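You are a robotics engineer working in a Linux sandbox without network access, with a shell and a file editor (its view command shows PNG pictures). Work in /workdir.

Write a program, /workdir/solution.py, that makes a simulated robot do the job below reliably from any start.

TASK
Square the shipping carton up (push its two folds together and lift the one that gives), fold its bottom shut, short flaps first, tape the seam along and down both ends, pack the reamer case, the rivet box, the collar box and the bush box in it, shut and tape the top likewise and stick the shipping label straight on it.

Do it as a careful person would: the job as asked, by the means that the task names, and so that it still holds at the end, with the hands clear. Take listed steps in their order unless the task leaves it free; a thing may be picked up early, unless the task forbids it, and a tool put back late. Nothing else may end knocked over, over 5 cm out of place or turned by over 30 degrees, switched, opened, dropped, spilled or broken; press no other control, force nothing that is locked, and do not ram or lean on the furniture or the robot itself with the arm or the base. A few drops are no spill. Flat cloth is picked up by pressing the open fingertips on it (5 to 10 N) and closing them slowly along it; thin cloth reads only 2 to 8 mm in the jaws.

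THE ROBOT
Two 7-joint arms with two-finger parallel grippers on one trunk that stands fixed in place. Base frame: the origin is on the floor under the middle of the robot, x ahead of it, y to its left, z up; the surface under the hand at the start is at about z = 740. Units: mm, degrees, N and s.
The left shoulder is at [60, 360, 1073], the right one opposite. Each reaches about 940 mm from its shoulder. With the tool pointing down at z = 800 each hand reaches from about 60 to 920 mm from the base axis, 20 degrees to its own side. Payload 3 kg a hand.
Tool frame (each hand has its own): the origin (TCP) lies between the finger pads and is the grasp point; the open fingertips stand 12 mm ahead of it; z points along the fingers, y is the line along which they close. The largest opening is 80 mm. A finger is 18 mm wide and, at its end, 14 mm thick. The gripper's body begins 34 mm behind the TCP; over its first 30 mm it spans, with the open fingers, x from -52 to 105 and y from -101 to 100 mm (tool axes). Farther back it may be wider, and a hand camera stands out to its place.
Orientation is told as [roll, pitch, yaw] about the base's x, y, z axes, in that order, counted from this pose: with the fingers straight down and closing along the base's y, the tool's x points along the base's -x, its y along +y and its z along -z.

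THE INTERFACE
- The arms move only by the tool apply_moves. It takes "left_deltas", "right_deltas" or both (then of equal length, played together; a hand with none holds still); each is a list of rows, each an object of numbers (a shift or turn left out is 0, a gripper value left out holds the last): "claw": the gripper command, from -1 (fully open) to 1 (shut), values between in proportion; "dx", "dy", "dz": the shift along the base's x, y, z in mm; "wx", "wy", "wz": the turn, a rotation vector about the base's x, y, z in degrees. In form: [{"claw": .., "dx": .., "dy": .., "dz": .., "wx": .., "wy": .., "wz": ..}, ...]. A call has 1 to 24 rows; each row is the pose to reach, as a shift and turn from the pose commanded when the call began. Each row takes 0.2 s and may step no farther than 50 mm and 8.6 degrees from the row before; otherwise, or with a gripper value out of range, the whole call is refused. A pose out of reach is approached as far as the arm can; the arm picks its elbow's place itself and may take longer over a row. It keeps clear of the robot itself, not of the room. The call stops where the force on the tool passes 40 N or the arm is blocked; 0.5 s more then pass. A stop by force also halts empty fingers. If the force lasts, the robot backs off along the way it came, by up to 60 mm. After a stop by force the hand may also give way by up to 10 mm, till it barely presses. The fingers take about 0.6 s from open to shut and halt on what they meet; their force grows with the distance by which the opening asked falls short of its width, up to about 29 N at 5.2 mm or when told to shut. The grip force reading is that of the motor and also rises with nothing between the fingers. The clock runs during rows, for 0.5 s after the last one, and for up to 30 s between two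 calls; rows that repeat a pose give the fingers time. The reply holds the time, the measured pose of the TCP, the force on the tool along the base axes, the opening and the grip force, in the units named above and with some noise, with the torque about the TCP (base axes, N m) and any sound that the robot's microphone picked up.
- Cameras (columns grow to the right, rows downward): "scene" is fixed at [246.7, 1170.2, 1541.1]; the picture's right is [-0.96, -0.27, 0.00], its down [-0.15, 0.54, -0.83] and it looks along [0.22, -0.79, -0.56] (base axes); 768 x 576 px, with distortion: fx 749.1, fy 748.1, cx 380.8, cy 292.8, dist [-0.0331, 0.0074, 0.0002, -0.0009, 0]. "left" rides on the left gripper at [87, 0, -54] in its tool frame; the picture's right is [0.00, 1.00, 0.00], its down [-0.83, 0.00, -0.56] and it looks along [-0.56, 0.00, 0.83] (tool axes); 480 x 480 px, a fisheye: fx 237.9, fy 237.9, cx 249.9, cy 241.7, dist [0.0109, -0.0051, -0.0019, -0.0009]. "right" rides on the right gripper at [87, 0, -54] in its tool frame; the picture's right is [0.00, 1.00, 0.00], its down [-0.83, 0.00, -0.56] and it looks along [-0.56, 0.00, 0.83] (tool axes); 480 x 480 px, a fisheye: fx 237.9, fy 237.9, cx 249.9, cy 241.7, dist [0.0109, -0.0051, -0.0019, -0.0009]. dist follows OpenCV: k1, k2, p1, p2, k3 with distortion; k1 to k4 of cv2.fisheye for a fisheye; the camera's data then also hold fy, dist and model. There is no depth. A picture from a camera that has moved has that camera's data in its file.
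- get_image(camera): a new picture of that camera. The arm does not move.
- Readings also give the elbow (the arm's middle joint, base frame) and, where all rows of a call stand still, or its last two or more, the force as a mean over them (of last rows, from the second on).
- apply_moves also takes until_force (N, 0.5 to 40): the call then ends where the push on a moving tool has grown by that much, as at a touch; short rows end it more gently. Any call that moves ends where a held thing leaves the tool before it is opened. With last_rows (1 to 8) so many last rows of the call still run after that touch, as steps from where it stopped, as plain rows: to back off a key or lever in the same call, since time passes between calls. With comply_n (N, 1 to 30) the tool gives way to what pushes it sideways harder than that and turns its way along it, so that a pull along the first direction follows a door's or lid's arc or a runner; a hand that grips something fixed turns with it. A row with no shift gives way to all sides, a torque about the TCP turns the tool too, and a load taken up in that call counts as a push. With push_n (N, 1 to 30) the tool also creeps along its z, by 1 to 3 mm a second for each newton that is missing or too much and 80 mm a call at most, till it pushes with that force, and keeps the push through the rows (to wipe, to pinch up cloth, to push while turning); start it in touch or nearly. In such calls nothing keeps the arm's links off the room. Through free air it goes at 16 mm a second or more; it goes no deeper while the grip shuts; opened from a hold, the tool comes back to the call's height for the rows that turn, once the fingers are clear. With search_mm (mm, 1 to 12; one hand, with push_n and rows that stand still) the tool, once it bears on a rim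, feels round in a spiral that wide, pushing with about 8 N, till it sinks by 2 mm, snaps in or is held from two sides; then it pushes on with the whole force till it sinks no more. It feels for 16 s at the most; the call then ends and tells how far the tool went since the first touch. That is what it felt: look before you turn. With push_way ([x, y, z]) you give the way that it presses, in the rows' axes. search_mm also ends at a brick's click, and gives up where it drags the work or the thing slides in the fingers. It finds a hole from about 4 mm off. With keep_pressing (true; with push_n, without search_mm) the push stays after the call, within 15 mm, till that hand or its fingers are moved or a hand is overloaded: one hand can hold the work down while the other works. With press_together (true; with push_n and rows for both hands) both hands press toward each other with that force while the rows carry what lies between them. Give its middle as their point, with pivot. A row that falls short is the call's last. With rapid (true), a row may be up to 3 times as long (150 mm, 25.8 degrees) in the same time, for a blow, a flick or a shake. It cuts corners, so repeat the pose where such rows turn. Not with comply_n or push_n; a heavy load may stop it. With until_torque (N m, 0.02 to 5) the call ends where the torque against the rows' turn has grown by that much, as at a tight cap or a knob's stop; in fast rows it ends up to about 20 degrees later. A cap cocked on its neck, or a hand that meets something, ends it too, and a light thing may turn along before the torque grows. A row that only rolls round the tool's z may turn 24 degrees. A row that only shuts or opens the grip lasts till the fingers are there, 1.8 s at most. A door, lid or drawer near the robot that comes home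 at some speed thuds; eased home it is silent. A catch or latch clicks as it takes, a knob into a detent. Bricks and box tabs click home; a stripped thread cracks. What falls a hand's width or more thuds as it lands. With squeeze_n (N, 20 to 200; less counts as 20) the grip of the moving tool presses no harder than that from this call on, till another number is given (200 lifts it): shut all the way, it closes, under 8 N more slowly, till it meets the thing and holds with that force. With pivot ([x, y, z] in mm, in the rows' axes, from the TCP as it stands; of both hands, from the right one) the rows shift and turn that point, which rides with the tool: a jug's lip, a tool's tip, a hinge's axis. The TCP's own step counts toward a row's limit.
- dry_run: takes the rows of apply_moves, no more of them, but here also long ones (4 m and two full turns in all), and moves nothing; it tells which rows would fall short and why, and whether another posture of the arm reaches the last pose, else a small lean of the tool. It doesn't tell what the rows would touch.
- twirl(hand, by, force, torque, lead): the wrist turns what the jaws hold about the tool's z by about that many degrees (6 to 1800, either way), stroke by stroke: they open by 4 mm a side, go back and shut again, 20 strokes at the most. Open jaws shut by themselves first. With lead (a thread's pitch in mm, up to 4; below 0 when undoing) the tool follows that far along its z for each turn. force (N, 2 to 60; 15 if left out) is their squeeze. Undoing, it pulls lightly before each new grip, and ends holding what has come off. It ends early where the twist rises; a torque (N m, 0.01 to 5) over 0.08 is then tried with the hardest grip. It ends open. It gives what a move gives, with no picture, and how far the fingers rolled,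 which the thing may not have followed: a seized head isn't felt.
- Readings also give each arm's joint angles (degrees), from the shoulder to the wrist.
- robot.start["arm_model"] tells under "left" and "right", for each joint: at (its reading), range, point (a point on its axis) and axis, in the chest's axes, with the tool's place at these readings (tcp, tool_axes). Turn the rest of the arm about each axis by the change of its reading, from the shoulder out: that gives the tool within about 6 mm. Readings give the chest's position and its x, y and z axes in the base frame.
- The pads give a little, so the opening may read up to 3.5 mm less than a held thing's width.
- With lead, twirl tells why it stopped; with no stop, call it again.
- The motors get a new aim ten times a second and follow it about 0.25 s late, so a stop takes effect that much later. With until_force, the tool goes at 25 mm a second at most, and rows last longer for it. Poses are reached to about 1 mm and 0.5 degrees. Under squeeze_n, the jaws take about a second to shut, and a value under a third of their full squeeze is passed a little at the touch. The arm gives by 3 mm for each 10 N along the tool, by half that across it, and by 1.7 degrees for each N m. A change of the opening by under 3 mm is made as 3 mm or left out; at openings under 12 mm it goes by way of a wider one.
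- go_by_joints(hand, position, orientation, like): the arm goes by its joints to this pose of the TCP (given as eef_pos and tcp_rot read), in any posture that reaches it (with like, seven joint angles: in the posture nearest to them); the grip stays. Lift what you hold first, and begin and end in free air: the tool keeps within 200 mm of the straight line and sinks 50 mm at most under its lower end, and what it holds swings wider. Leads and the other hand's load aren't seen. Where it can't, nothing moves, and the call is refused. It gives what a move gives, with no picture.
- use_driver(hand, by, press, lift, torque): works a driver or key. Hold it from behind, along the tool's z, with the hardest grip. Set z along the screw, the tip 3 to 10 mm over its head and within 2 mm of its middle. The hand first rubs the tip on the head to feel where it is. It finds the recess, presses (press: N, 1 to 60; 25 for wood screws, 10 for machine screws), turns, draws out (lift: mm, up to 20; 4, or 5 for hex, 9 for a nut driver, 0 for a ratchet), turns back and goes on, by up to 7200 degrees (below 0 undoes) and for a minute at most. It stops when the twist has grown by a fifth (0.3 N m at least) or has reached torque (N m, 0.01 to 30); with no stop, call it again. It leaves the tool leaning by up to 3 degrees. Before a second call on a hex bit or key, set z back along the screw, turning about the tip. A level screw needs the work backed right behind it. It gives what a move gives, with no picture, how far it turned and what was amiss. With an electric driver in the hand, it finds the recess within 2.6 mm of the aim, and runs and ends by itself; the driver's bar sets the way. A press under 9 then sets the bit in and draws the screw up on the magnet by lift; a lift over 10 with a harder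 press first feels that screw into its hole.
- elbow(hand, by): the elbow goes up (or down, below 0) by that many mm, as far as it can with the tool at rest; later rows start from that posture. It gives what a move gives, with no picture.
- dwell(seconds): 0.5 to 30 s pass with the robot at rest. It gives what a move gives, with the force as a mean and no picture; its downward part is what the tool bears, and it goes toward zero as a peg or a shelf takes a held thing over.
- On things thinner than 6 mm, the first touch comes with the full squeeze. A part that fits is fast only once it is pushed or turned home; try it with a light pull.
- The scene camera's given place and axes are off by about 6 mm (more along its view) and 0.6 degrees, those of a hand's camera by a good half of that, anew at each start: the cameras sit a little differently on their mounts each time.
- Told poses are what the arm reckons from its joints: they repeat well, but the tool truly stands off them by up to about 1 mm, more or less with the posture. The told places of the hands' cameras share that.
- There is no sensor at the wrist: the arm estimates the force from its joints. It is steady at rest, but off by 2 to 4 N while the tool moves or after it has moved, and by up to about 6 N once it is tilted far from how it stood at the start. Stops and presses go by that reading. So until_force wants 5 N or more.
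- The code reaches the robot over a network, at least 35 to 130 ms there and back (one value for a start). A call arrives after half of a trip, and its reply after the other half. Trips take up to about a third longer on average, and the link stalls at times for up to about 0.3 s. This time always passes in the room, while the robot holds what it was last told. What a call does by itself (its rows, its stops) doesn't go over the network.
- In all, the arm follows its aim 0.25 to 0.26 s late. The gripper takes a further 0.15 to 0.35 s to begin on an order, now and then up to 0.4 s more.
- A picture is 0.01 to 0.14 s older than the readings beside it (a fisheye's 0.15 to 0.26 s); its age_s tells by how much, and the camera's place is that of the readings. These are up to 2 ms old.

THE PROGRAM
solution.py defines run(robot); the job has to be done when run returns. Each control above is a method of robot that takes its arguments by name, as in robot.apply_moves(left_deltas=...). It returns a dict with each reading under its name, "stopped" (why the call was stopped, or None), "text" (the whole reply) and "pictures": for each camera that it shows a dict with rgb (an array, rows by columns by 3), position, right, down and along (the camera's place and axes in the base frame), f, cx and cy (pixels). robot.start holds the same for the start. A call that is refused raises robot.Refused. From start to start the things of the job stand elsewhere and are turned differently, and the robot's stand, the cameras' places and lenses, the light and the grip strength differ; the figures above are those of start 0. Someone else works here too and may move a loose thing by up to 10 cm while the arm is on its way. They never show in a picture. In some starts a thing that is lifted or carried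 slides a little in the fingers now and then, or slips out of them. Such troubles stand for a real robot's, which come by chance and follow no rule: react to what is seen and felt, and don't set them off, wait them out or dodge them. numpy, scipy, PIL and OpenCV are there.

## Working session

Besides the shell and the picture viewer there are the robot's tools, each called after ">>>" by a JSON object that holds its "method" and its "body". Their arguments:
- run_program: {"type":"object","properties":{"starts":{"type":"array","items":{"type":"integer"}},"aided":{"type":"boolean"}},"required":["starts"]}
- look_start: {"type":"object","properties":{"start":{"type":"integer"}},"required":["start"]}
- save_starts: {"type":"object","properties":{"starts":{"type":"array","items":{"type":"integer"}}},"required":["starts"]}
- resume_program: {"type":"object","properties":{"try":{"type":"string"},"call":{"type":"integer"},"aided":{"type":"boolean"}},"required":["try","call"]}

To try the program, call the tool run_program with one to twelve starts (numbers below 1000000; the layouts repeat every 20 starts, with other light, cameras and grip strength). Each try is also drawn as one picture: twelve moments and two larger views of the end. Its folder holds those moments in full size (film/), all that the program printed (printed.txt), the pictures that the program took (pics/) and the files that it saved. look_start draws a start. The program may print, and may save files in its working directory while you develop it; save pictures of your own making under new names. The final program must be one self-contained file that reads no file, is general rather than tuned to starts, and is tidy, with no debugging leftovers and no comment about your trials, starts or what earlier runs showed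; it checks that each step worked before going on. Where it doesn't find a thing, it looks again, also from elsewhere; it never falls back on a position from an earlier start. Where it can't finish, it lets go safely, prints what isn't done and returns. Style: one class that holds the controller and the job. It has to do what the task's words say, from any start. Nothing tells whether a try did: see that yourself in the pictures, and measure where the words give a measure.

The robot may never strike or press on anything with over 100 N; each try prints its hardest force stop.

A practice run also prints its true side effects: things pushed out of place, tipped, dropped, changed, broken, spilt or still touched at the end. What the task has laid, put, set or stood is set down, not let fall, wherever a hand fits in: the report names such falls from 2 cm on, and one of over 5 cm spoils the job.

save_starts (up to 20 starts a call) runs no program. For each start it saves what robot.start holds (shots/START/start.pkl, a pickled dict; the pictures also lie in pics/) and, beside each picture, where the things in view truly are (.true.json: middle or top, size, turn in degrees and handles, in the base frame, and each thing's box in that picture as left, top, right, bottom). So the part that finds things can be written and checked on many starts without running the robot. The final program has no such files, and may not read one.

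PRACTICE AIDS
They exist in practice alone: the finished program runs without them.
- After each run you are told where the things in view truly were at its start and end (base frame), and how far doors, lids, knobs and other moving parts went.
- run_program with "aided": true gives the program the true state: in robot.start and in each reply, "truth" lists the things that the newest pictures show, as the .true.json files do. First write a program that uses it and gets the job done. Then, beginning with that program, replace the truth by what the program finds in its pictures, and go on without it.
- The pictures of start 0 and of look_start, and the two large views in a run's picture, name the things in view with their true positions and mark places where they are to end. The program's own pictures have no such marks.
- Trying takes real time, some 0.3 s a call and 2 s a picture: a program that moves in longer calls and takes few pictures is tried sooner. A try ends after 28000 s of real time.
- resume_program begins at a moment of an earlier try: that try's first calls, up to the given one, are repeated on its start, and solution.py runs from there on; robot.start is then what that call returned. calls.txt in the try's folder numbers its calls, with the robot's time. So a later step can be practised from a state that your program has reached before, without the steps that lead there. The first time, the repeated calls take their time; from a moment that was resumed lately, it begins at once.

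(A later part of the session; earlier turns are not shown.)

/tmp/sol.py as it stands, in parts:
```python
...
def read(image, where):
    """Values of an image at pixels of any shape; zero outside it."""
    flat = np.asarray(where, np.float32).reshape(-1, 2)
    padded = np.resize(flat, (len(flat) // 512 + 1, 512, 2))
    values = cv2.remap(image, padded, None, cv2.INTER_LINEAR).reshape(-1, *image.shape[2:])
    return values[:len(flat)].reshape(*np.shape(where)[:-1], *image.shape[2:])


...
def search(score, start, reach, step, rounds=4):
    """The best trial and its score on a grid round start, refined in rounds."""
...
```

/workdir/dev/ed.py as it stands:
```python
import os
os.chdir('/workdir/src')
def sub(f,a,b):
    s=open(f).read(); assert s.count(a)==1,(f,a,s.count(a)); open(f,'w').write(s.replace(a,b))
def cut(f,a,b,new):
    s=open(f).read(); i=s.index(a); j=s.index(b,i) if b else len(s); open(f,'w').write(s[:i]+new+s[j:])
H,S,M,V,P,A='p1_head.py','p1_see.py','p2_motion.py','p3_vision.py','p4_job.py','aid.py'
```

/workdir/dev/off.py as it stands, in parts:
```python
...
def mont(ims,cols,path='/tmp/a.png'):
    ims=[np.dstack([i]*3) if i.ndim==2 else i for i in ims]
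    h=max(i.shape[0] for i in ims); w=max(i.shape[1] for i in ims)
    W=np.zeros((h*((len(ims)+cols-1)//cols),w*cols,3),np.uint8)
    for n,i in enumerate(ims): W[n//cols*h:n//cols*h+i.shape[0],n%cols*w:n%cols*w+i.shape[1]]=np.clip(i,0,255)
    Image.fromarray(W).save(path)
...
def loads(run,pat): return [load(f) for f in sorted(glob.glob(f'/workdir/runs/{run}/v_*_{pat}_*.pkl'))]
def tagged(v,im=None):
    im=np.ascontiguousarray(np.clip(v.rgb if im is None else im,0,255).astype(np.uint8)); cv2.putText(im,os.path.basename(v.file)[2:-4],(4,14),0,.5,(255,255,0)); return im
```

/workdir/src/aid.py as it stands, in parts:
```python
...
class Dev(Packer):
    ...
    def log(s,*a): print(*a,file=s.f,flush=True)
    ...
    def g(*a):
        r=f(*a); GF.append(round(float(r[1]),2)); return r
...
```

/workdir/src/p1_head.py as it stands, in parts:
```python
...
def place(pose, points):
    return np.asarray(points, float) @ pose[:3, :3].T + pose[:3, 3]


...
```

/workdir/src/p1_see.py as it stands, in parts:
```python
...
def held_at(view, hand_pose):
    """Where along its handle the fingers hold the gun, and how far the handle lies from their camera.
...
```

```bash
cd /workdir; for r in 072_start47 072_start45 072_start42; do echo == $r; ./lg $r 200 | grep "TAPE\|DROOP\|snap\|MISHAP" | cut -c1-150 | head -24; done; ./lg 072_start47 175 | awk '/STEP tape/{c++} c==1' | head -48
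```

```text
== 072_start47
 DROOP 9.6 true -0.2
 DROOP 9.8 true 0.4
 TAPE 0.0
MISHAP the tape does not run along the seam and down both ends
 TAPE 0.0
 DROOP 9.7 true 0.0
 DROOP 9.8 true 0.6
 TAPE 0.0
MISHAP the tape does not run along the seam and down both ends
 TAPE 0.0
 DROOP 9.8 true -0.3
 DROOP 9.9 true 0.5
 TAPE 0.0
MISHAP the tape does not run along the seam and down both ends
 TAPE 0.0
 DROOP 9.8 true 0.7
 DROOP 10.0 true -0.0
 TAPE 0.0
MISHAP the tape does not run along the seam and down both ends
 TAPE 0.0
 DROOP 8.0 true 0.2
 DROOP 8.0 true 0.6
 TAPE 0.0
MISHAP the tape does not run along the seam and down both ends
== 072_start45
 DROOP 7.9 true 7.4
 DROOP 7.9 true 7.2
#156 t=356.6 run_tape R [360 19 1161] [73 64 -20] F[2 0 -6] o22g20 heard: snap
 TAPE 0.0
MISHAP the tape does not run along the seam and down both ends
 TAPE 0.0
 DROOP 7.7 true 6.3
 DROOP 7.7 true 6.8
#225 t=491.3 run_tape R [362 21 1161] [74 64 -19] F[2 1 -6] o22g20 heard: snap
 TAPE 0.0
MISHAP the tape does not run along the seam and down both ends
 TAPE 0.0
 DROOP 7.8 true 6.8
 DROOP 7.8 true 6.6
#294 t=623.7 run_tape R [362 20 1161] [73 64 -20] F[2 2 -5] o22g20 heard: snap
 TAPE 0.0
MISHAP the tape does not run along the seam and down both ends
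 TAPE 0.0
 DROOP 7.8 true 6.7
 DROOP 7.8 true 6.8
#363 t=757.1 run_tape R [362 20 1161] [74 64 -19] F[2 2 -6] o22g20 heard: snap
 TAPE 0.0
MISHAP the tape does not run along the seam and down both ends
 TAPE 0.0
== 072_start42
MISHAP the fingers did not close on the collar box
 DROOP 4.4 true 0.1
 DROOP 4.3 true -0.3
 TAPE 0.0
MISHAP the tape does not run along the seam and down both ends
 TAPE 0.0
 DROOP 4.4 true 0.0
 DROOP 4.6 true -0.4
#238 t=502.1 run_tape R [354 9 1034] [84 51 -8] F[-4 3 -3] o22g42 heard: snap
 TAPE 0.0
MISHAP the tape does not run along the seam and down both ends
 TAPE 0.0
 DROOP 4.4 true 0.0
 DROOP 4.2 true 0.3
#306 t=633.5 run_tape R [356 8 1033] [85 51 -7] F[-6 4 -2] o22g42 heard: snap
 TAPE 0.5714285714285714
MISHAP the tape does not run along the seam and down both ends
 TAPE 0.5714285714285714
 DROOP 4.5 true -0.1
 DROOP 4.6 true 0.3
#374 t=767.9 run_tape R [357 8 1034] [84 51 -8] F[-4 3 -3] o22g42 heard: snap
 TAPE 0.42857142857142855
MISHAP the tape does not run along the seam and down both ends
 TAPE 0.42857142857142855
STEP tape #109
#110 t=255.0 stand_by L [480 340 1060] [0 0 -50] F[3 -4 0] o80 R [480 -340 1060] [0 0 50] F[-2 0 0] o80 
#111 t=257.3 go_by_joints L [480 340 1060] [0 0 -50] F[0 -4 0] o80 
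#112 t=260.3 hover_gun R [503 -538 959] [0 0 2] F[0 0 1] o56 
 SEEN red tape gun [413.6 -542. 769. ] 0.9 fit ([0.51, 0.72], True) err [-3.4 0. ] 0.9 tilt 0
#114 t=263.0 grasp_gun R [467 -542 829] [0 0 1] F[-1 1 0] o50 
#115 t=266.2 grasp_gun R [467 -541 769] [0 0 1] F[0 -1 1] o50 
#116 t=268.5 grasp_gun R [467 -541 769] [0 0 1] F[0 -1 2] o22g31 
#118 t=273.4 tape R [568 -158 954] [91 80 3] F[-1 1 -4] o22g31 
 DROOP 9.6 true -0.2
#120 t=275.0 feel_roller R [568 -159 946] [46 76 -43] F[0 0 -4] o22g31 
#121 t=277.5 feel_roller R [568 -158 941] [46 76 -43] F[-1 1 -4] o22g31 stopped in row 9 (right hand): the force on the tool changed by as much as was asked; the commanded pos
#122 t=278.6 feel_roller L [480 340 1060] [0 0 -50] F[2 -2 -3] o80 R [567 -159 941] [47 76 -42] F[-1 1 -1] o22g31 
#123 t=281.4 run_tape L [495 -1 990] [0 -10 2] F[1 -4 0] o60 
#124 t=283.2 run_tape L [496 -1 941] [0 -10 2] F[-1 -2 8] o59 
#125 t=285.2 run_tape L [495 -1 932] [0 -10 2] F[1 -2 14] o59 
#126 t=288.1 run_tape R [706 5 1061] [34 79 -56] F[-1 -1 -5] o22g31 
 DROOP 9.8 true 0.4
#128 t=290.8 run_tape R [679 3 1063] [40 77 -49] F[5 0 -5] o23g31 
#129 t=293.5 run_tape R [679 3 1102] [39 77 -50] F[5 1 -5] o23g31 
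#130 t=295.9 run_tape R [674 4 1117] [40 77 -49] F[2 0 -2] o22g31 
#131 t=298.1 run_tape R [623 3 1120] [46 76 -43] F[1 1 6] o22g31 
#132 t=302.2 run_tape L [558 59 951] [0 -50 -88] F[1 -1 2] o60 
#133 t=304.0 run_tape L [559 59 933] [0 -50 -88] F[1 -3 20] o80 
#134 t=309.4 run_tape R [403 -3 1093] [78 49 -14] F[1 1 6] o22g31 
#135 t=311.0 run_tape R [356 -5 1086] [80 45 -12] F[1 3 5] o22g31 
#136 t=316.5 run_tape R [272 -7 1015] [86 19 -9] F[-1 1 -4] o22g32 
#137 t=318.9 run_tape R [260 -8 976] [88 10 -8] F[0 2 -4] o22g31 
#138 t=320.9 run_tape R [268 -7 976] [88 10 -8] F[-5 0 -4] o22g31 
#139 t=323.9 run_tape R [268 -7 932] [88 10 -8] F[-4 1 -3] o22g30 
#140 t=325.6 run_tape R [309 -7 1001] [83 34 -10] F[-2 2 -5] o22g31 
#141 t=327.0 run_tape R [332 -6 1020] [81 43 -12] F[-1 2 -5] o22g31 
#142 t=328.2 run_tape R [349 -5 1032] [78 50 -14] F[-10 1 -4] o22g32 
#143 t=329.4 run_tape R [369 -2 1043] [74 58 -16] F[-13 3 -1] o23g31 
#144 t=331.9 run_tape R [362 -5 1160] [70 63 -21] F[-1 1 -6] o22g31 
#145 t=333.9 run_tape L [556 165 1050] [0 -50 -88] F[1 -1 1] o80 R [546 -160 1161] [47 76 -42] F[0 3 -3] o22g31 
#147 t=336.3 return_gun R [567 -159 954] [88 80 0] F[0 2 -5] o22g31 
#148 t=341.1 return_gun R [466 -542 783] [0 0 1] F[-1 1 -4] o22g31 
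#149 PIC scene Bb=52.7 Bw=87.9 carton [566.0, 76.0, 866.0] yaw -178.0 tilt 90 fbf=52.7 ftf=1.3 lbf=88.7 ltf=0.0 lw=92.1 rbf=88.7
#150 t=342.9 release_gun R [467 -541 770] [0 -1 1] F[2 0 1] o22g31 
#151 t=344.7 release_gun R [466 -541 768] [0 0 1] F[1 0 1] o56 
#152 t=346.1 release_gun R [466 -542 919] [0 0 1] F[0 0 1] o56 
#153 t=349.7 find_carton L [685 126 1066] [0 -18 -135] F[-1 -2 0] o80 R [436 -123 1066] [0 -18 45] F[0 1 -1] o56 
#156 t=353.9 find_carton L [560 186 1054] [0 -11 -90] F[-1 -3 -1] o80 R [560 -183 1055] [0 -11 90] F[-1 1 1] o56 
 CARTON [570.3 -0.5] yaw 2.8 moved 10 flaps [52 52 88 90] shear 0 fit 0.49; [570.8 -0.8] yaw 3.2 moved 11 flaps [52 52 84 84] shear -1 fit 0.49; err [-1.2 -0.3] Bb=53 Bt=0 fbf
 TAPE 0.0
MISHAP the tape does not run along the seam and down both ends
#159 PIC scene Bb=52.7 Bt=0.2 Bw=87.9 carton [566.0, 76.0, 866.0] yaw -178.0 tilt 90 fbf=52.7 ftf=1.3 ltf=0.0 rbf=88.7 rtf=0.1 rw=92.1
```

```bash
cd /workdir/src; grep -n "^def " p1_see.py; sed -n '/^def held_at/,/^def seen_inside/p;/^def taped_share/,/^$/p' p1_see.py | head -70; ls ../runs/072_start47/ | grep gun_grip | head -5;  ls ../runs/072_start45/ | grep "find_carton" | tail -30 | head -8; cat ../dev/off.py
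```

```text
5:def fisheye(lens, local):
13:def pixels(view, points):
17:def read(image, where):
25:def ground(x0, x1, y0, y1, step, z=TABLE):
31:def ramp(values, low, high):
35:def unhidden(lens, shape, opening):
49:def make_view(picture, opening):
58:def wood_colour(view):
66:def classify(colours):
79:def lookup(values, window, step):
83:def chart(views, kinds, heights, window, step=2.0, closed=1):
98:def covered(outlines, window, step=3.0):
106:def laid(trials, points):
113:def border(x0, x1, y0, y1, grown=0.0, spacing=12):
120:def circle(x, y, radius):
124:def search(score, start, reach, step, rounds=4):
136:def match(terms, window, yaw, yaw_reach, step=5, yaw_step=10, rounds=4):
146:def around(point, reach):
150:def widened(window, margin):
154:def features(view):
169:def meet(first, first_rays, second, second_rays):
178:def true_mounts(views):
205:def locate_box(views, name, window, size, taken):
220:def locate_gun(views, window):
236:def locate_tilted_gun(views, window):
271:def held_at(view, hand_pose):
288:def locate_label(views, window, height=75, feeder=0.3):
298:def locate_flat(views, window):
309:def locate_leaflet(views, window):
320:def table_edges(views, leaflet):
329:def eye(point, tilt, yaw):
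335:def carton_panels(foot, flaps, shear=0.0):
348:def in_sight(camera, points, panels):
361:def edge_points(panels, spacing):
372:def slopes(view, blur):
378:def edge_score(views, blur, panels, chosen, spacing=12):
404:def locate_carton(views, guess, foot, expected, reach=110):
430:def taped_share(views, carton):
444:def seen_inside(view, carton, name):
def held_at(view, hand_pose):
    """Where along its handle the fingers hold the gun, and how far the handle lies from their camera.

    The handle's end comes into view if it has slid, and it looks the wider the nearer it is.
    """
    def red(points):
        return read(view.kinds["red"], pixels(view, place(hand_pose, points)))

    camera = place(np.linalg.inv(hand_pose), view.pose[:3, 3])
    band = red(camera + ground(-0.25, 0.26, -0.8, 0.8, 0.005, 1)) > 0.9
    width = sum(np.cumprod(half, 1).sum(1) for half in (band[:, 160:], band[:, 159::-1])) * 0.005
    xs = np.arange(103)
    back = np.array([[(x, y, 13 * np.sign(87 - x)) for y in (-6, 0, 6)] for x in xs])
    bare = (red(back).max(1) < 0.3) & (pixels(view, place(hand_pose, back[:, 1]))[:, 1] > 3)
    return xs[bare][0] - 62 if bare.any() else GUN_GRIP, 22 / max(0.2, np.percentile(width, (35, 45, 55, 65)).mean())


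def locate_label(views, window, height=75, feeder=0.3):
    """Pose of the label at a height; on its feeder, x points away from the end that stands out."""
    area = widened(window, 110)
    white, dark = (chart(views, [kind], [height], area, 1.5) for kind in ("white", "dark"))
    terms = [(0.8, white, border(-57, 57, -38, 38, -3)), (-0.8, white, border(-57, 57, -38, 38, 3)),
             (feeder, dark, border(-33, 85, -60, 60, -7))]
    (x, y, yaw), score = match(terms, window, 0, 80, 5, 8)
    return level(x, y, TABLE + height, yaw), score


def locate_flat(views, window):
    """Pose of the flat carton; the dark slots between its flaps tell which way round it lies."""
    area = widened(window, 230)
    card, dark = chart(views, ["card"], [7], area, 2.5), chart(views, ["dark"], [10], area, 2.5)
    terms = [(0.5 * side, card, border(-180, 180, -126, 126, -side * grown, 25)) for side in (-1, 1) for grown in (4, 12)]
    (x, y, yaw), score = match(terms, window, -90, 88, 10, 5, 5)
    slots = [(x, y) for x in range(-34, -25, 2) for y in range(-120, 121, 8) if abs(y) > 58]
    yaw += 180 * dark(laid(np.array([(x, y, yaw), (x, y, yaw + 180)]), slots)).mean(1).argmax()
    return level(x, y, TABLE, yaw) @ shift(-75, 0, 0), score


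def locate_leaflet(views, window):
    """Middle of the line on which the leaning leaflet stands."""
    base, face = (chart(views, ["thing"], [height], widened(window, 260), 3) for height in (0, 40))
    along, ends = np.linspace(-200, 200, 21), np.array([-1, 1])
    terms = [(0.6, base, [(5, y) for y in along]), (-0.6, base, [(-5, y) for y in along]),
             (0.2, face, [(29, y) for y in 204 * ends]), (-0.2, face, [(22, y) for y in 217 * ends]),
             (0.2, base, [(6, y) for y in 204 * ends]), (-0.2, base, [(4, y) for y in 217 * ends])]
    (x, y, yaw), score = match(terms, window, 0, 24, 6, 2)
    return level(x, y, TABLE, yaw), score


def table_edges(views, leaflet):
    """The x of the table's near edge and the y of its left edge."""
    grid = ground(120, leaflet[0, 3] - 30, -400, 750, 4)
    top = chart(views, ["thing"], [0], (100, 900, -420, 770), 4)(grid[..., :2]) < 0
    near = np.argmax(np.cumsum(0.5 - top[:, :180].mean(1))) + 1
    left = np.argmax(np.cumsum(top[near:].mean(0) - 0.5))
    return grid[near, 0, 0], grid[0, left, 1]


def eye(point, tilt, yaw):
    """Tool pose with the camera at point, tilted from straight down toward the direction yaw."""
    axes = rot(Z, yaw) @ rot(Y, 34 - tilt) @ DOWN
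    return frame(np.asarray(point, float) - axes @ CAMERA[:3, 3], axes)


def carton_panels(foot, flaps, shear=0.0):
    """Corners of the four walls, down to foot, and of their upper flaps, folded in by the given angles."""
    walls, leaves = [], []
    for (outward, distance, half, hinge), angle in zip(WALLS, flaps):
        across, top = np.cross(Z, outward), distance * outward + hinge * Z
        low, tip = distance * outward + foot * Z, top + 75 * (cos(angle) * Z - sin(angle) * outward)
v_117_gun_grip_right.pkl
v_119_gun_grip_right.pkl
v_127_gun_grip_right.pkl
v_146_gun_grip_right.pkl
v_192_gun_grip_right.pkl
v_253_find_carton_left.pkl
v_254_find_carton_right.pkl
v_259_find_carton_left.pkl
v_260_find_carton_right.pkl
v_304_find_carton_left.pkl
v_305_find_carton_right.pkl
v_319_find_carton_left.pkl
v_320_find_carton_right.pkl
import sys,glob,json,pickle,time,os,numpy as np
sys.path.insert(0,'/workdir/dev')
import lay
from PIL import Image
np.set_printoptions(precision=2,suppress=True,linewidth=200)
src=''.join(open(f).read() for f in sorted(glob.glob('/workdir/src/p[1-4]*.py')))
exec(compile(src,'sol','exec'))
def picture(path):
    c=json.load(open(path.replace('.png','.json'))); c['rgb']=np.array(Image.open(path).convert('RGB')); return c
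def survey_views(k,mount=None):
    out=[]; wood={}
    for i,f in enumerate(lay.pics(k)):
        h='left' if 'left' in f else 'right'; p=picture(f)
        v=make_view(p,0 if i<2 else 80); v.hand=h; v.rgb=p['rgb']; out.append(v)
        if h not in wood: wood[h]=wood_colour(v)
        v.colours-=wood[h]; v.kinds=classify(v.colours)
        if mount: v.pose=v.told@mount[h]
    return out
def mont(ims,cols,path='/tmp/a.png'):
    ims=[np.dstack([i]*3) if i.ndim==2 else i for i in ims]
    h=max(i.shape[0] for i in ims); w=max(i.shape[1] for i in ims)
    W=np.zeros((h*((len(ims)+cols-1)//cols),w*cols,3),np.uint8)
    for n,i in enumerate(ims): W[n//cols*h:n//cols*h+i.shape[0],n%cols*w:n%cols*w+i.shape[1]]=np.clip(i,0,255)
    Image.fromarray(W).save(path)
def load(f):
    d=pickle.load(open(f,'rb')); v=make_view(d['picture'],d['opening']); v.pose=v.told@d['mount']; v.colours-=d['wood']; v.kinds=classify(v.colours)
    v.hand=d['hand']; v.rgb=d['picture']['rgb']; v.d=d; v.T={t['name'].replace('shipping carton ',''):t for t in d['truth'] or []}; v.file=f; return v
def loads(run,pat): return [load(f) for f in sorted(glob.glob(f'/workdir/runs/{run}/v_*_{pat}_*.pkl'))]
def tagged(v,im=None):
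    im=np.ascontiguousarray(np.clip(v.rgb if im is None else im,0,255).astype(np.uint8)); cv2.putText(im,os.path.basename(v.file)[2:-4],(4,14),0,.5,(255,255,0)); return im
```

```bash
cd /workdir/dev; sed -n '/^def classify/,/^def lookup/p;/^def taped_share/,/^def seen_inside/p' ../src/p1_see.py; cat > h3.py <<'EOF'
from off import *
ims=[]
for r in ('072_start47','072_start42','072_start45'):
    V=loads(r,'gun_grip')[:2]
    for v in V:
        print(r,held_at(v,v.d['tool'])); ims.append(tagged(v)[::1,::1]); 
    ims.append(255*V[0].kinds['red']); ims.append(255*V[1].kinds['red'])
mont([cv2.resize(np.clip(i,0,255).astype(np.uint8),(360,360),interpolation=cv2.INTER_AREA) for i in ims],4)
EOF
python3 h3.py
```

```text
def classify(colours):
    """Maps from 0 to 1 of what the pixels show, given their colours relative to the table's."""
    u, v, light = colours.transpose(2, 0, 1)
    cool, red = ramp(-u - v, 0.18, 0.38), ramp(u - v, 0.3, 0.5)
    blue, green = ramp(-v, 0.38, 0.5), np.minimum(ramp(-u, 0.25, 0.4), ramp(v, -0.2, -0.1))
    orange = np.minimum(ramp(u, 0.12, 0.26), ramp(v, 0.03, 0.15))
    thing, pale = np.maximum.reduce([cool, red, orange]), cool * (1 - np.maximum(blue, green))
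    greener = cv2.GaussianBlur(0.6 * v - u, (0, 0), 1)
    return {"thing": thing, "red": red, "blue": blue, "green": green, "orange": orange, "pale": pale,
            "white": pale * ramp(light, -0.6, 0), "dark": ramp(-light, 0.5, 1),
            "card": (1 - thing) * ramp(greener, 0.006, 0.03), "wood": (1 - thing) * ramp(-greener, -0.03, -0.006)}


def lookup(values, window, step):
def taped_share(views, carton):
    """Least share of tape seen on the near and far half of the seam and down each end."""
    across = np.array([-62, -50, -12, -4, 4, 12, 50, 62])
    shares = []
    for end in (1, -1):
        view = max(views, key=lambda view: end * place(np.linalg.inv(carton), view.pose[:3, 3])[0])
        for strip in ([(end * x, 53) for x in range(5, 100, 10)], [(end * 108, z) for z in range(8, 45, 6)]):
            points = place(carton, [[(x, y, z) for y in across] for x, z in strip])
            warmth = read(view.colours, pixels(view, points)) @ (1, 1, 0)
            seam, beside = np.median(warmth[:, 2:6], 1), np.median(warmth[:, [0, 1, 6, 7]], 1)
            shares.append(np.mean(seam - beside > 0.08))
    return min(shares)


def seen_inside(view, carton, name):
072_start47 (53, np.float64(61.53846153846155))
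072_start47 (53, np.float64(46.93333333333333))
072_start42 (53, np.float64(55.98854779704151))
072_start42 (53, np.float64(49.299719887955185))
072_start45 (53, np.float64(44.0))
072_start45 (53, np.float64(32.05828779599271))
```

View /tmp/a.png

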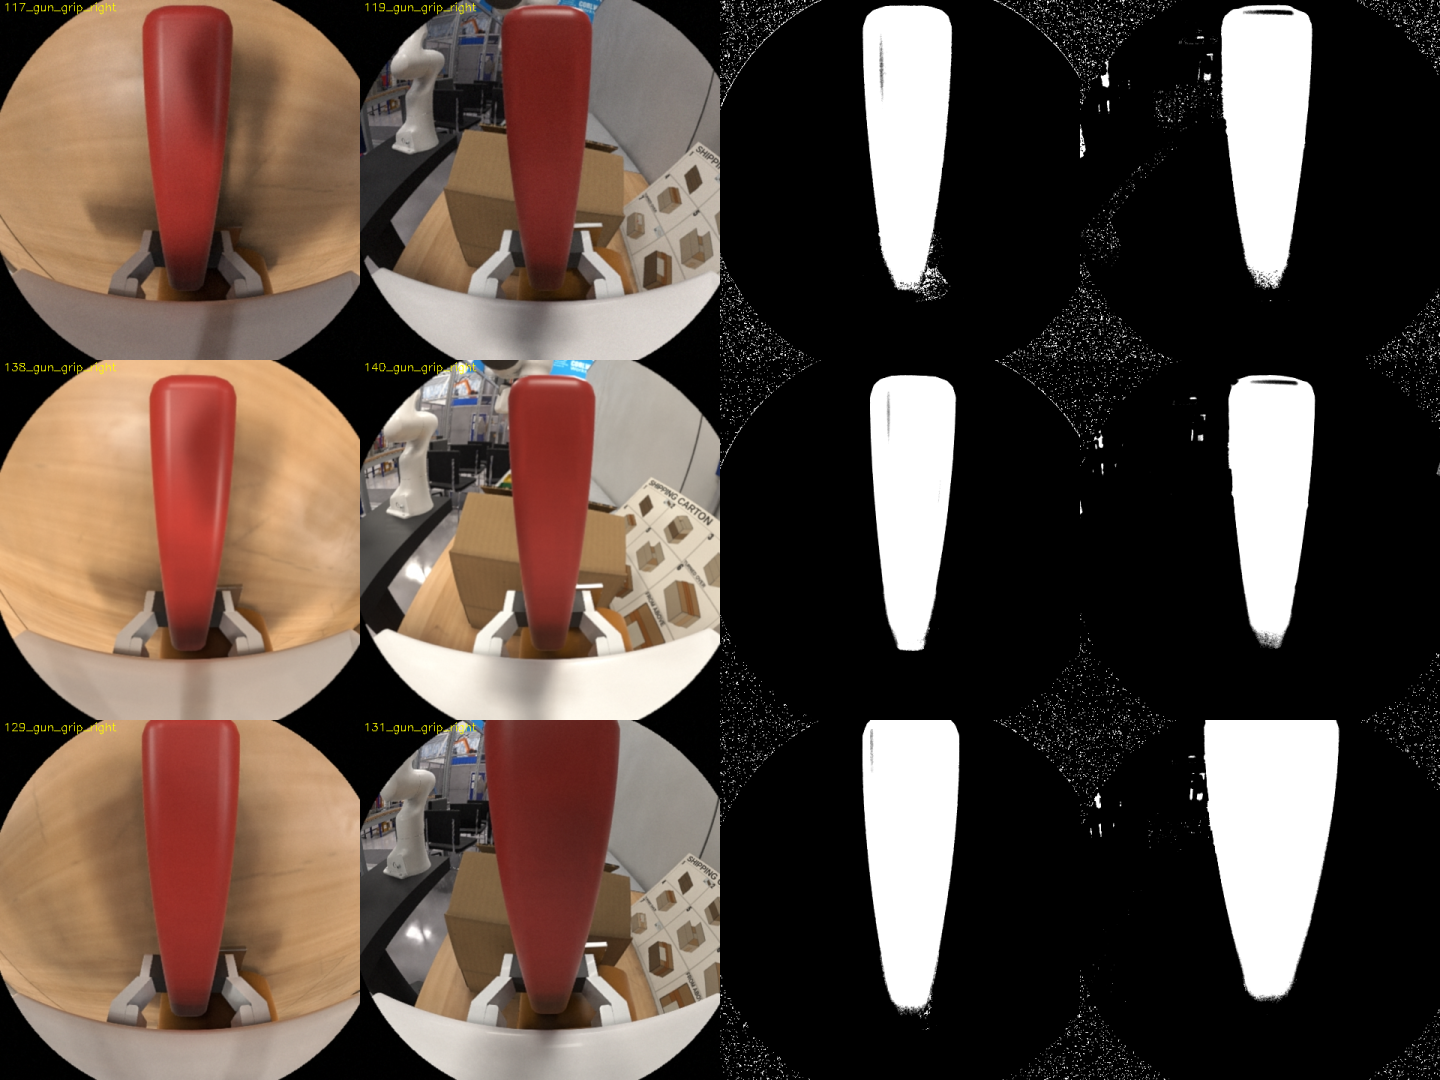

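```bash
cd /workdir/dev; python3 - <<'EOF'
from ed import *
sub(S,"    width = sum(np.cumprod(half, 1).sum(1) for half in (band[:, 160:], band[:, 159::-1])) * 0.005\n",
"    width = sum(np.cumsum(half - 0.5, 1).argmax(1) + 1 for half in (band[:, 160:], band[:, 159::-1])) * 0.005\n")
EOF
cat > h4.py <<'EOF'
from off import *
import re
for r in sorted(os.listdir('/workdir/runs')):
    if r<'053': continue
    V=loads(r,'gun_grip'); 
    if not V: continue
    out=[]; lying=None
    for v in V:
        x,d=held_at(v,v.d['tool']); t=v.T.get('red tape gun')
        if v.d['tool'][2,3]<790: lying=d; out.append(f'| L{d:.1f}'); continue
        if not t or lying is None: continue
        inv=np.linalg.inv(v.d['tool']); h=place(inv,t['handles'][0]); c=place(inv,t['centre']); tr=np.degrees(np.arctan2(c[2]-h[2],h[0]-c[0]))
        out.append(f"{-math.degrees((d-lying)/87)-tr:+.1f}"+('' if x==53 else f'(x{x})'))
    print(r,*out[:22])
EOF
python3 h4.py; cat > h5.py <<'EOF'
from off import *
ims=[]
for r,ns in (('072_start45',(166,167)),('072_start42',(316,317))):
    V=[v for v in loads(r,'find_carton') if v.d['n']>ns[0]-6][:2]
    for v in V:
        print(v.file); w=v.colours@(1,1,0)
        ims.append(tagged(v)[60:420,60:420]); ims.append((128+400*w)[60:420,60:420])
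mont(ims,4)
EOF
python3 h5.py
```

```text
053_start21
053_start23
053_start34
053_start35
055_start21 | L44.9 +1.5
056_start21 | L44.4 +0.5 +0.7 +0.9
058_start23 | L46.3
058_start40 | L37.9 +0.6 +0.4 +0.1 | L37.9 +0.4 -0.1 +0.3
058_start41 | L45.0 +0.3 +0.8 +0.9 | L45.2 +0.5 +0.7 +0.4
072_start42 | L49.4 +0.0 +0.3 +0.5 | L50.0 +0.1 +0.7 +0.7 | L50.0 +0.1 -0.3 +0.6 | L50.6 +0.4 +0.0 +1.1 | L49.4 -0.5 -0.2 +0.3 | L50.1 +0.5
072_start45 | L43.9 +0.4 +0.7 +1.1 | L43.6 +1.3 +0.9 +0.5 | L43.6 +1.0 +1.2 +1.0 | L43.6 +1.1 +1.0 +1.1 | L44.0 +1.0 +1.1 +0.9 | L44.0 +0.9
072_start46 | L48.4 +2.6 +1.5 +2.2 | L48.1 +2.4 -1.5(x40) | L48.4 +0.8 +0.7 +0.5
072_start47 | L47.8 +0.7 +0.3 +0.4 | L47.6 +0.9 +0.4 +0.7 | L47.8 +1.1 +0.4 +0.8 | L48.4 +0.3 +1.2 +0.7 | L47.5 +0.8 +0.4 +1.1 | L48.0 +1.3
072_start50 | L41.8 +1.1 +0.6 +0.5 | L42.1 | L42.7 +0.4 +0.3 +0.7
072_start68 | L42.3 | L42.7 +0.1 +0.4 +0.7 | L42.3 +0.1 +0.5 +0.6
/workdir/runs/072_start45/v_166_find_carton_left.pkl
/workdir/runs/072_start45/v_167_find_carton_right.pkl
/workdir/runs/072_start42/v_317_find_carton_left.pkl
/workdir/runs/072_start42/v_318_find_carton_right.pkl
```

View /tmp/a.png

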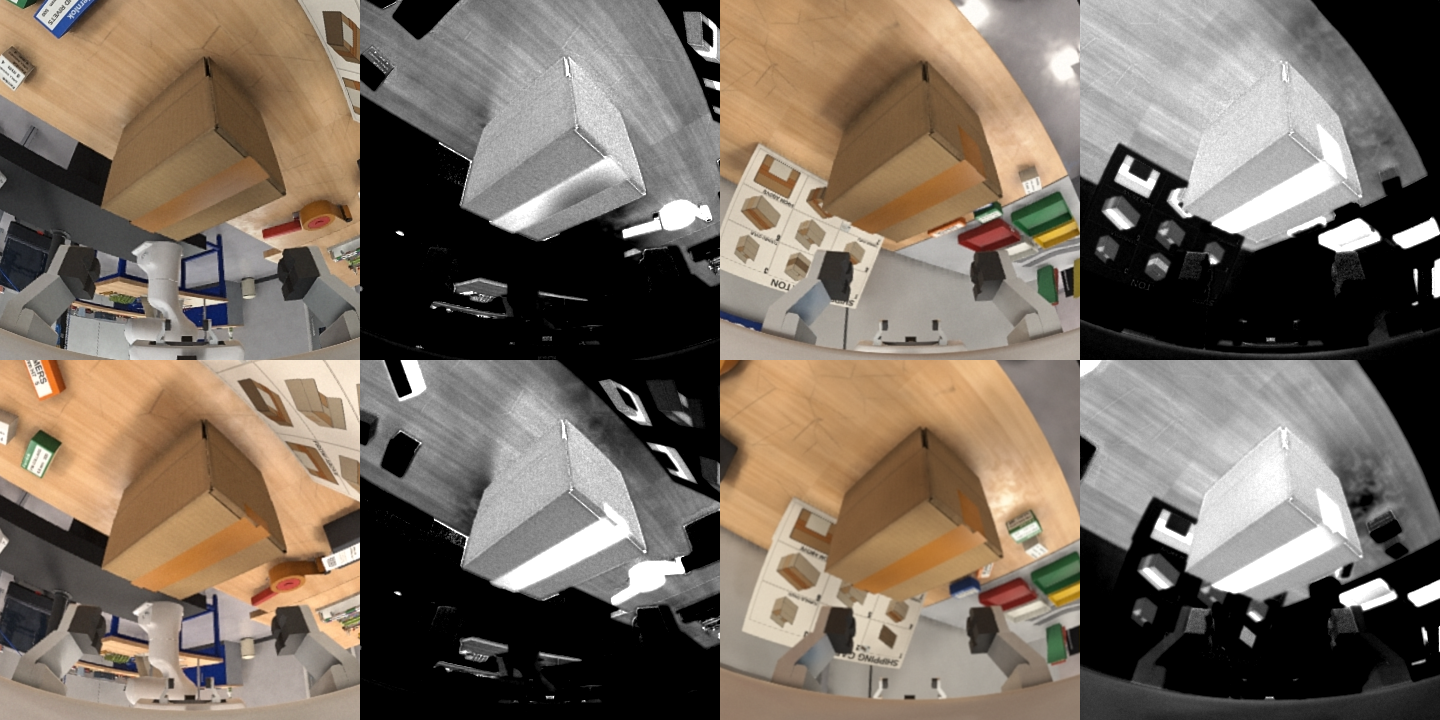

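```bash
cd /workdir; for r in 072_start45 072_start50 072_start46; do echo == $r; ./lg $r 150 | awk '/STEP tape/{c++} c==1' | grep "feel_roller\|run_tape R\|DROOP\|SEEN\|MISHAP" | head -11; ./lg $r 200 | grep -B1 "^STEP tape" | head -1;  done; cd dev; cat > h5.py <<'EOF'
from off import *
ims=[]
V=[v for v in loads('072_start45','find_carton') if v.d['n']>160 and v.hand=='left' and v.d['tool'][0,3]>620]
for v in V[::2][:4]:
    ims.append(cv2.resize(v.rgb[170:290,250:370],None,fx=3,fy=3,interpolation=cv2.INTER_CUBIC))
mont(ims,4)
EOF
python3 h5.py
```

```text
== 072_start45
 SEEN red tape gun [477.9 -490. 769. ] -14.1 fit ([0.54, 0.73], True) err [-3.1 2. ] 0.9 tilt 0
 DROOP 7.9 true 7.4
#132 t=299.3 feel_roller R [557 -145 946] [53 77 -39] F[3 1 -4] o22g20 
#133 t=301.6 feel_roller R [557 -145 941] [53 77 -39] F[2 0 -5] o22g20 stopped in row 8 (right hand): the force on the tool changed by as much as was 
#134 t=302.7 feel_roller L [480 340 1060] [0 0 -50] F[-1 -1 0] o80 R [557 -145 942] [53 77 -39] F[2 0 -4] o22g20 
#138 t=312.2 run_tape R [706 11 1061] [37 80 -55] F[2 0 -6] o22g20 
 DROOP 7.9 true 7.2
#140 t=315.0 run_tape R [678 10 1062] [41 79 -51] F[7 0 -4] o23g20 
#141 t=317.6 run_tape R [678 11 1102] [40 79 -52] F[7 0 -6] o23g20 
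#142 t=320.2 run_tape R [673 12 1118] [46 78 -46] F[6 0 -4] o22g21 
#143 t=322.6 run_tape R [622 13 1121] [52 77 -40] F[3 0 5] o22g20 heard: rip, rip
 CARTON [559.3 14.6] yaw -1.4 moved 10 flaps [54 50 90 88] shear 1 fit 0.46; err [-1.2 4.6] Bb=50 fbf=51 lbf=87 ltf=0 lw=90 rbf=87 rtf=0
== 072_start50
 SEEN red tape gun [409.7 -406.9 769. ] 1.3 fit ([0.64, 0.73], True) err [-2.3 2.1] 0.3 tilt 0
 DROOP 0.7 true -0.4
#114 t=265.5 feel_roller R [565 -101 946] [87 80 -2] F[-3 4 -6] o22g36 
#115 t=268.3 feel_roller R [565 -101 939] [87 80 -2] F[-3 3 -6] o22g37 stopped in row 11 (right hand): the force on the tool changed by as much as was
#116 t=269.4 feel_roller L [480 400 1059] [0 0 -50] F[1 0 1] o80 R [565 -101 939] [87 80 -2] F[-3 3 -6] o22g37 
#120 t=279.1 run_tape R [707 61 1060] [84 84 -6] F[-2 4 -7] o22g37 
 DROOP 0.5 true -0.1
#122 t=281.9 run_tape R [681 60 1060] [86 82 -4] F[5 4 -6] o23g37 heard: rip
#123 t=284.5 run_tape R [681 60 1099] [84 82 -5] F[5 3 -8] o23g37 heard: rip, rip
#124 t=286.9 run_tape R [675 61 1116] [86 82 -3] F[0 3 -3] o22g37 
#125 t=289.1 run_tape R [624 61 1118] [86 80 -3] F[-2 4 0] o22g37 heard: rip, rip
 CARTON [561.1 59.3] yaw 0.8 moved 2 flaps [52 50 90 92] shear 1 fit 0.46; err [0.1 1.3] Bb=50 fbf=51 ftf=2 lbf=88 ltf=0 lw=89 rbf=87 rtf=0
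== 072_start46
 SEEN red tape gun [363. -492.4 769. ] 0.5 fit ([0.6, 0.73], True) err [-4. -0.4] 0.5 tilt 0
 DROOP 11.4 true 8.9
#145 t=320.5 feel_roller R [559 -161 946] [42 75 -49] F[-4 2 -8] o22g22 
#146 t=322.8 feel_roller R [559 -161 941] [42 75 -49] F[-4 2 -7] o22g22 stopped in row 8 (right hand): the force on the tool changed by as much as was
#147 t=323.9 feel_roller L [480 340 1060] [0 0 -50] F[0 0 -2] o80 R [559 -161 942] [42 75 -49] F[-4 2 -7] o22g22 
#151 t=333.5 run_tape R [705 -4 1062] [28 77 -64] F[-4 -1 -7] o22g22 
 DROOP 11.3 true 9.8
#153 t=336.3 run_tape R [678 -4 1063] [34 76 -58] F[2 0 -7] o23g22 heard: rip
#154 t=338.9 run_tape R [677 -3 1102] [32 76 -60] F[-1 0 -6] o23g22 heard: rip
#155 t=341.4 run_tape R [672 -3 1119] [36 76 -56] F[1 0 -5] o22g22 
#156 t=343.6 run_tape R [622 -2 1120] [41 75 -50] F[-3 0 1] o22g22 heard: rip, rip
 CARTON [559. -1.3] yaw -0.7 moved 2 flaps [52 50 88 88] shear 2 fit 0.47; err [-2. -0.8] Bb=51 fbf=51 lbf=88 ltf=0 lw=88 rbf=88 rtf=0
```

View /tmp/a.png

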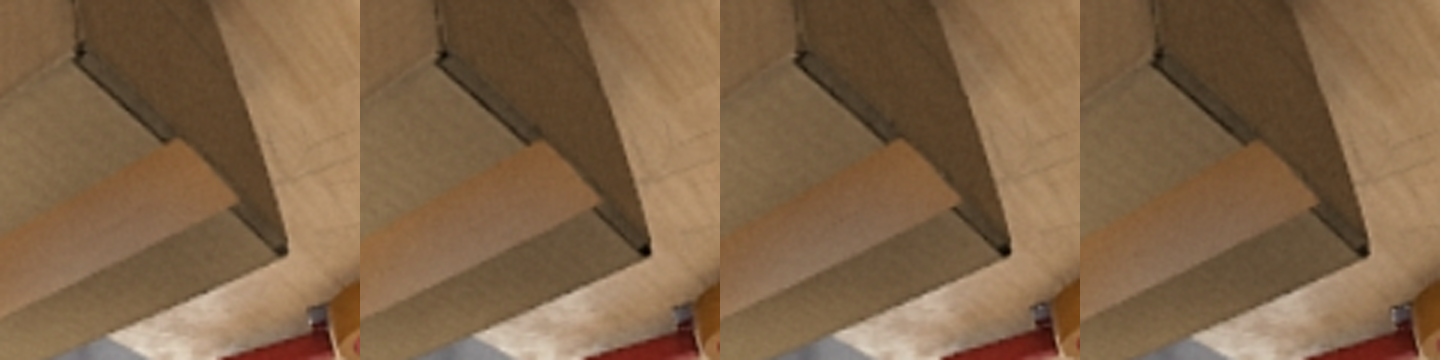

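```bash
cd /workdir/dev; cat > h6.py <<'EOF'
import glob,re
for d in sorted(glob.glob('/workdir/runs/0[5-9]*')):
    if d[-11:]<'053': continue
    try: L=open(d+'/log.txt').read().split('\n')
    except: continue
    out=[]
    for i,l in enumerate(L):
        if 'DROOP' in l and 'run_tape R' in L[i-1]:
            F=lambda l:[int(x) for x in re.search(r'F\[([^\]]*)\]',l).group(1).split()]
            M=lambda l:[float(x) for x in re.search(r'M\[([^\]]*)\]',l).group(1).split(',')]
            try:
                a,b,c=L[i-1],L[i+1],L[i+2]; e,t=map(float,re.findall(r'-?[\d.]+',l))
                out.append(f"[g{re.search(r'g(.d+)'.replace('.',chr(92)),a).group(1)} e{e-t:.0f} F{F(b)[0]-F(a)[0]},{F(c)[0]-F(a)[0]} M{M(b)[1]-M(a)[1]:.2f},{M(c)[1]-M(a)[1]:.2f} rip{b.count('rip')}{c.count('rip')}]")
            except Exception as x: pass
    if out: print(d[-11:],*out[:5])
EOF
python3 h6.py
```

```text
056_start21 [g24 e1 F4,2 M-0.76,-0.75 rip11]
058_start40 [g34 e0 F4,3 M-1.18,-1.10 rip12] [g34 e-0 F6,6 M-1.06,-1.14 rip12]
058_start41 [g25 e1 F3,3 M-0.88,-0.80 rip11] [g25 e1 F6,3 M-0.82,-0.69 rip11]
072_start42 [g42 e5 F8,6 M-1.31,-1.13 rip00] [g43 e5 F6,6 M-1.24,-1.22 rip00] [g42 e4 F7,6 M-1.37,-1.17 rip00] [g42 e4 F8,7 M-1.05,-0.98 rip00] [g42 e4 F8,6 M-1.17,-1.05 rip12]
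072_start45 [g20 e1 F5,5 M-0.67,-0.66 rip00] [g20 e1 F4,5 M-0.59,-0.62 rip00] [g20 e1 F4,4 M-0.68,-0.41 rip00] [g20 e1 F5,3 M-0.79,-0.77 rip00] [g20 e1 F4,2 M-0.76,-0.58 rip10]
072_start46 [g22 e2 F6,3 M-0.87,-0.78 rip11] [g22 e1 F4,3 M-0.74,-0.67 rip12]
072_start47 [g31 e9 F6,6 M-1.07,-1.03 rip00] [g31 e9 F5,5 M-1.01,-0.96 rip00] [g30 e9 F8,5 M-0.93,-0.85 rip00] [g31 e10 F8,6 M-1.19,-1.01 rip00] [g32 e7 F5,4 M-0.76,-0.76 rip00]
072_start50 [g37 e1 F7,7 M-1.22,-1.04 rip12] [g37 e4 F7,6 M-1.08,-1.03 rip12]
072_start68 [g38 e0 F7,7 M-1.33,-1.27 rip12] [g38 e0 F4,5 M-1.12,-0.94 rip11]
```

```bash
cd /workdir/dev; cat st.py | head -20; python3 st.py 072_start45 139 "a=s.aim['right']
    for d in (20,25,29,33,37,41,45,49): s.move(right=shift(-d,0,0)@a,mm=4,hold=2); s.log('   d',d,s.now['right_opening'],s.now['right_grip_force'])
    s.pic('right'); s.pic('scene')"
```

```text
# usage: st.py RUN N 'body'  -> src/r.py
import sys,glob,pickle,base64
f=[f for f in sorted(glob.glob(f'/workdir/runs/{sys.argv[1]}/state_*.pkl')) if int(f[-8:-4])<=int(sys.argv[2])][-1]; print(f)
open('/workdir/src/r.py','w').write(f"STATE={base64.b64encode(open(f,'rb').read())!r}\n@dev\ndef run(s):\n    s.restore(); s.n={sys.argv[2]}\n    {sys.argv[3]}\n")
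import os; os.system('/workdir/src/mk r.py')
/workdir/runs/072_start45/state_0121.pkl
```

>>> {"method": "resume_program", "body": {"try": "072_start45", "call": 139, "aided": true}}

```text
start 45: the program ran to its end; ended at 324 s after 10 calls; force stops 0; side effects: stores carton back bottom is still touched; stores carton front bottom is still touched; tape gun is still touched; picture: runs/073_start45/film.png
truly, at the start (base frame, mm): shipping carton middle [549.0, -183.0, 742.0], turned -81.0 degrees; reamer case middle [434.0, 62.0, 752.0], turned 56.0 degrees; shipping carton inside top [505.0, -189.0, 818.0], turned -81.0 degrees; rivet box middle [572.0, -14.0, 758.0], turned 167.0 degrees; collar box middle [620.0, 143.0, 758.0], turned 136.0 degrees; bush box middle [455.0, 328.0, 757.0], turned 78.0 degrees; shipping label middle [818.0, -415.0, 815.0], turned -89.0 degrees; shipping carton back bottom flap middle [484.0, -344.0, 751.0], turned to 0.0 degrees (shut 90.0, open 0.0); shipping carton front bottom flap middle [462.0, -196.0, 742.0], turned to 0.0 degrees (shut 90.0, open 0.0); shipping carton left bottom flap middle [461.0, -166.0, 748.0], turned to 0.0 degrees (shut 90.0, open 0.0); shipping carton back wall middle [572.0, -331.0, 751.0], turned to 178.0 degrees (shut 90.0, open 0.0); shipping carton left wall middle [545.0, -153.0, 748.0], turned to 2.0 degrees (shut 90.0, open 0.0); shipping carton back top flap middle [660.0, -317.0, 751.0], turned to 0.0 degrees (shut 90.0, open 0.0); shipping carton front top flap middle [637.0, -169.0, 742.0], turned to 0.0 degrees (shut 90.0, open 0.0); shipping carton left top flap middle [629.0, -140.0, 748.0], turned to 0.0 degrees (shut 90.0, open 0.0); red tape gun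 middle [576.0, -500.0, 769.0], turned -15.0 degrees
truly, at the end (base frame, mm): shipping carton middle [562.0, 86.0, 867.0], turned 179.0 degrees; reamer case middle [757.0, 370.0, 752.0], turned -180.0 degrees; shipping carton inside top [560.0, 10.0, 911.0], turned 179.0 degrees; rivet box middle [608.0, 291.0, 758.0], turned 171.0 degrees; collar box middle [607.0, 370.0, 758.0], turned -179.0 degrees; bush box middle [455.0, 328.0, 757.0], turned 78.0 degrees; shipping label middle [818.0, -415.0, 815.0], turned -89.0 degrees; shipping carton right bottom flap middle [491.0, 11.0, 913.0], turned to 89.7 degrees (shut 90.0, open 0.0); red tape gun middle [688.0, 9.0, 1023.0], turned -6.0 degrees; shipping carton front bottom flap middle [561.0, 48.0, 917.0], turned to 90.0 degrees (shut 90.0, open 0.0); shipping carton right wall middle [453.0, 11.0, 866.0], turned to 89.6 degrees (shut 90.0, open 0.0); shipping carton back bottom flap middle [559.0, -29.0, 917.0], turned to 90.0 degrees (shut 90.0, open 0.0); shipping carton back wall middle [558.0, -67.0, 867.0], turned to 90.4 degrees (shut 90.0, open 0.0); shipping carton left bottom flap middle [629.0, 9.0, 914.0], turned to 89.7 degrees (shut 90.0, open 0.0); shipping carton right top flap middle [453.0, 11.0, 781.0], turned to 0.0 degrees (shut 90.0, open 0.0); shipping carton front top flap middle [562.0, 85.0, 778.0], turned to 1.6 degrees (shut 90.0, open 0.0)
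truly, parts that move: shipping carton back bottom flap turns from 90 (shut) to 0 (open) degrees: 0 at the start, -90.3 to 90 on the way, 90 at the end; shipping carton front bottom flap turns from 90 (shut) to 0 (open) degrees: 0 at the start, -89.2 to 90 on the way, 90 at the end; shipping carton left bottom flap turns from 90 (shut) to 0 (open) degrees: 0 at the start, 0 to 101.2 on the way, 89.7 at the end; shipping carton back wall turns from 90 (shut) to 0 (open) degrees: 178 at the start, 45 to 178 on the way, 90.4 at the end; shipping carton left wall turns from 90 (shut) to 0 (open) degrees: 2 at the start, 2 to 135 on the way, 89.6 at the end; shipping carton back top flap turns from 90 (shut) to 0 (open) degrees: 0 at the start, -0.1 to 5.6 on the way, 1 at the end; shipping carton front top flap turns from 90 (shut) to 0 (open) degrees: 0 at the start, 0 to 4.4 on the way, 1.6 at the end; shipping carton left top flap turns from 90 (shut) to 0 (open) degrees: 0 at the start, 0 to 0.1 on the way, 0.1 at the end
```

```bash
cd /workdir; sed 's/Q\[[^]]*\]//g; s/  */ /g' runs/073*/log.txt | cut -c1-170
```

```text
#140 t=314.4 run R [ 687 10 1062] [ 42 79 -50] F[ 6 0 -5] M[-0.41, -0.65, 0.39] o22g20 
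 d 20 22.1 19.7
#141 t=315.9 run R [ 681 10 1062] [ 42 79 -50] F[ 7 0 -5] M[-0.41, -0.68, 0.49] o23g20 
 d 25 22.8 19.7
#142 t=317.1 run R [ 678 10 1062] [ 43 79 -49] F[ 6 1 -5] M[-0.29, -0.78, 0.38] o23g20 
 d 29 23.1 20.1
#143 t=318.3 run R [ 674 10 1062] [ 43 79 -50] F[ 7 0 -5] M[-0.38, -0.75, 0.42] o24g20 heard: rip
 d 33 23.5 19.9
#144 t=319.5 run R [ 670 10 1062] [ 43 79 -49] F[ 7 1 -5] M[-0.36, -0.71, 0.39] o24g20 
 d 37 23.8 19.6
#145 t=320.8 run R [ 666 10 1062] [ 43 79 -49] F[ 7 1 -5] M[-0.3, -0.71, 0.4] o24g20 
 d 41 24.1 19.5
#146 t=322.0 run R [ 662 10 1063] [ 43 79 -49] F[ 8 0 -6] M[-0.28, -0.78, 0.39] o24g20 
 d 45 24.5 20.1
#147 t=323.2 run R [ 658 10 1063] [ 43 79 -49] F[ 9 0 -4] M[-0.35, -0.75, 0.28] o25g20 
 d 49 25.2 19.8
#148 PIC right Bb=90.0 Bt=1.0 Bw=90.4 carton [562.0, 86.0, 867.0] yaw 179.0 tilt 90 fbf=90.0 ftf=1.6 lbf=89.7 lw=89.6 rbf=89.7
#149 PIC scene Bb=90.0 Bw=90.4 carton [562.0, 86.0, 867.0] yaw 179.0 tilt 90 fbf=90.0 ftf=1.6 lbf=89.7 rbf=89.7 rtf=0.0 rw=89.6
```

```bash
cd /workdir/dev; for d in ../runs/0[3-7]*; do grep -m1 -o "feel_roller.* o2[0-9]g[0-9]*" $d/log.txt 2>/dev/null | grep -o "g[0-9]*$" | sed "s/^/${d##*start}:/"; done | sort -u | tr '\n' ' '; python3 st.py 072_start45 139 "a=shift(-20,0,0)@s.aim['right']; s.move(right=s.aim['right'],hold=3); s.move(right=a,mm=4,hold=2)
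    for f in (4,8,12,16,20,24): b=frame(a[:3,3],rot(Y,f)@a[:3,:3]); s.move(right=b,deg=2,hold=3); s.log('   phi',f,s.now['right_opening'],s.now['right_grip_force'])
    s.pic('right')
    for z in (10,20,30,40): s.move(right=shift(0,0,z)@b,mm=4,hold=2)
    s.pic('right'); s.pic('scene')"
```

```text
21:g24 40:g34 41:g24 42:g42 45:g20 46:g22 47:g31 50:g36 68:g38 /workdir/runs/072_start45/state_0121.pkl
```

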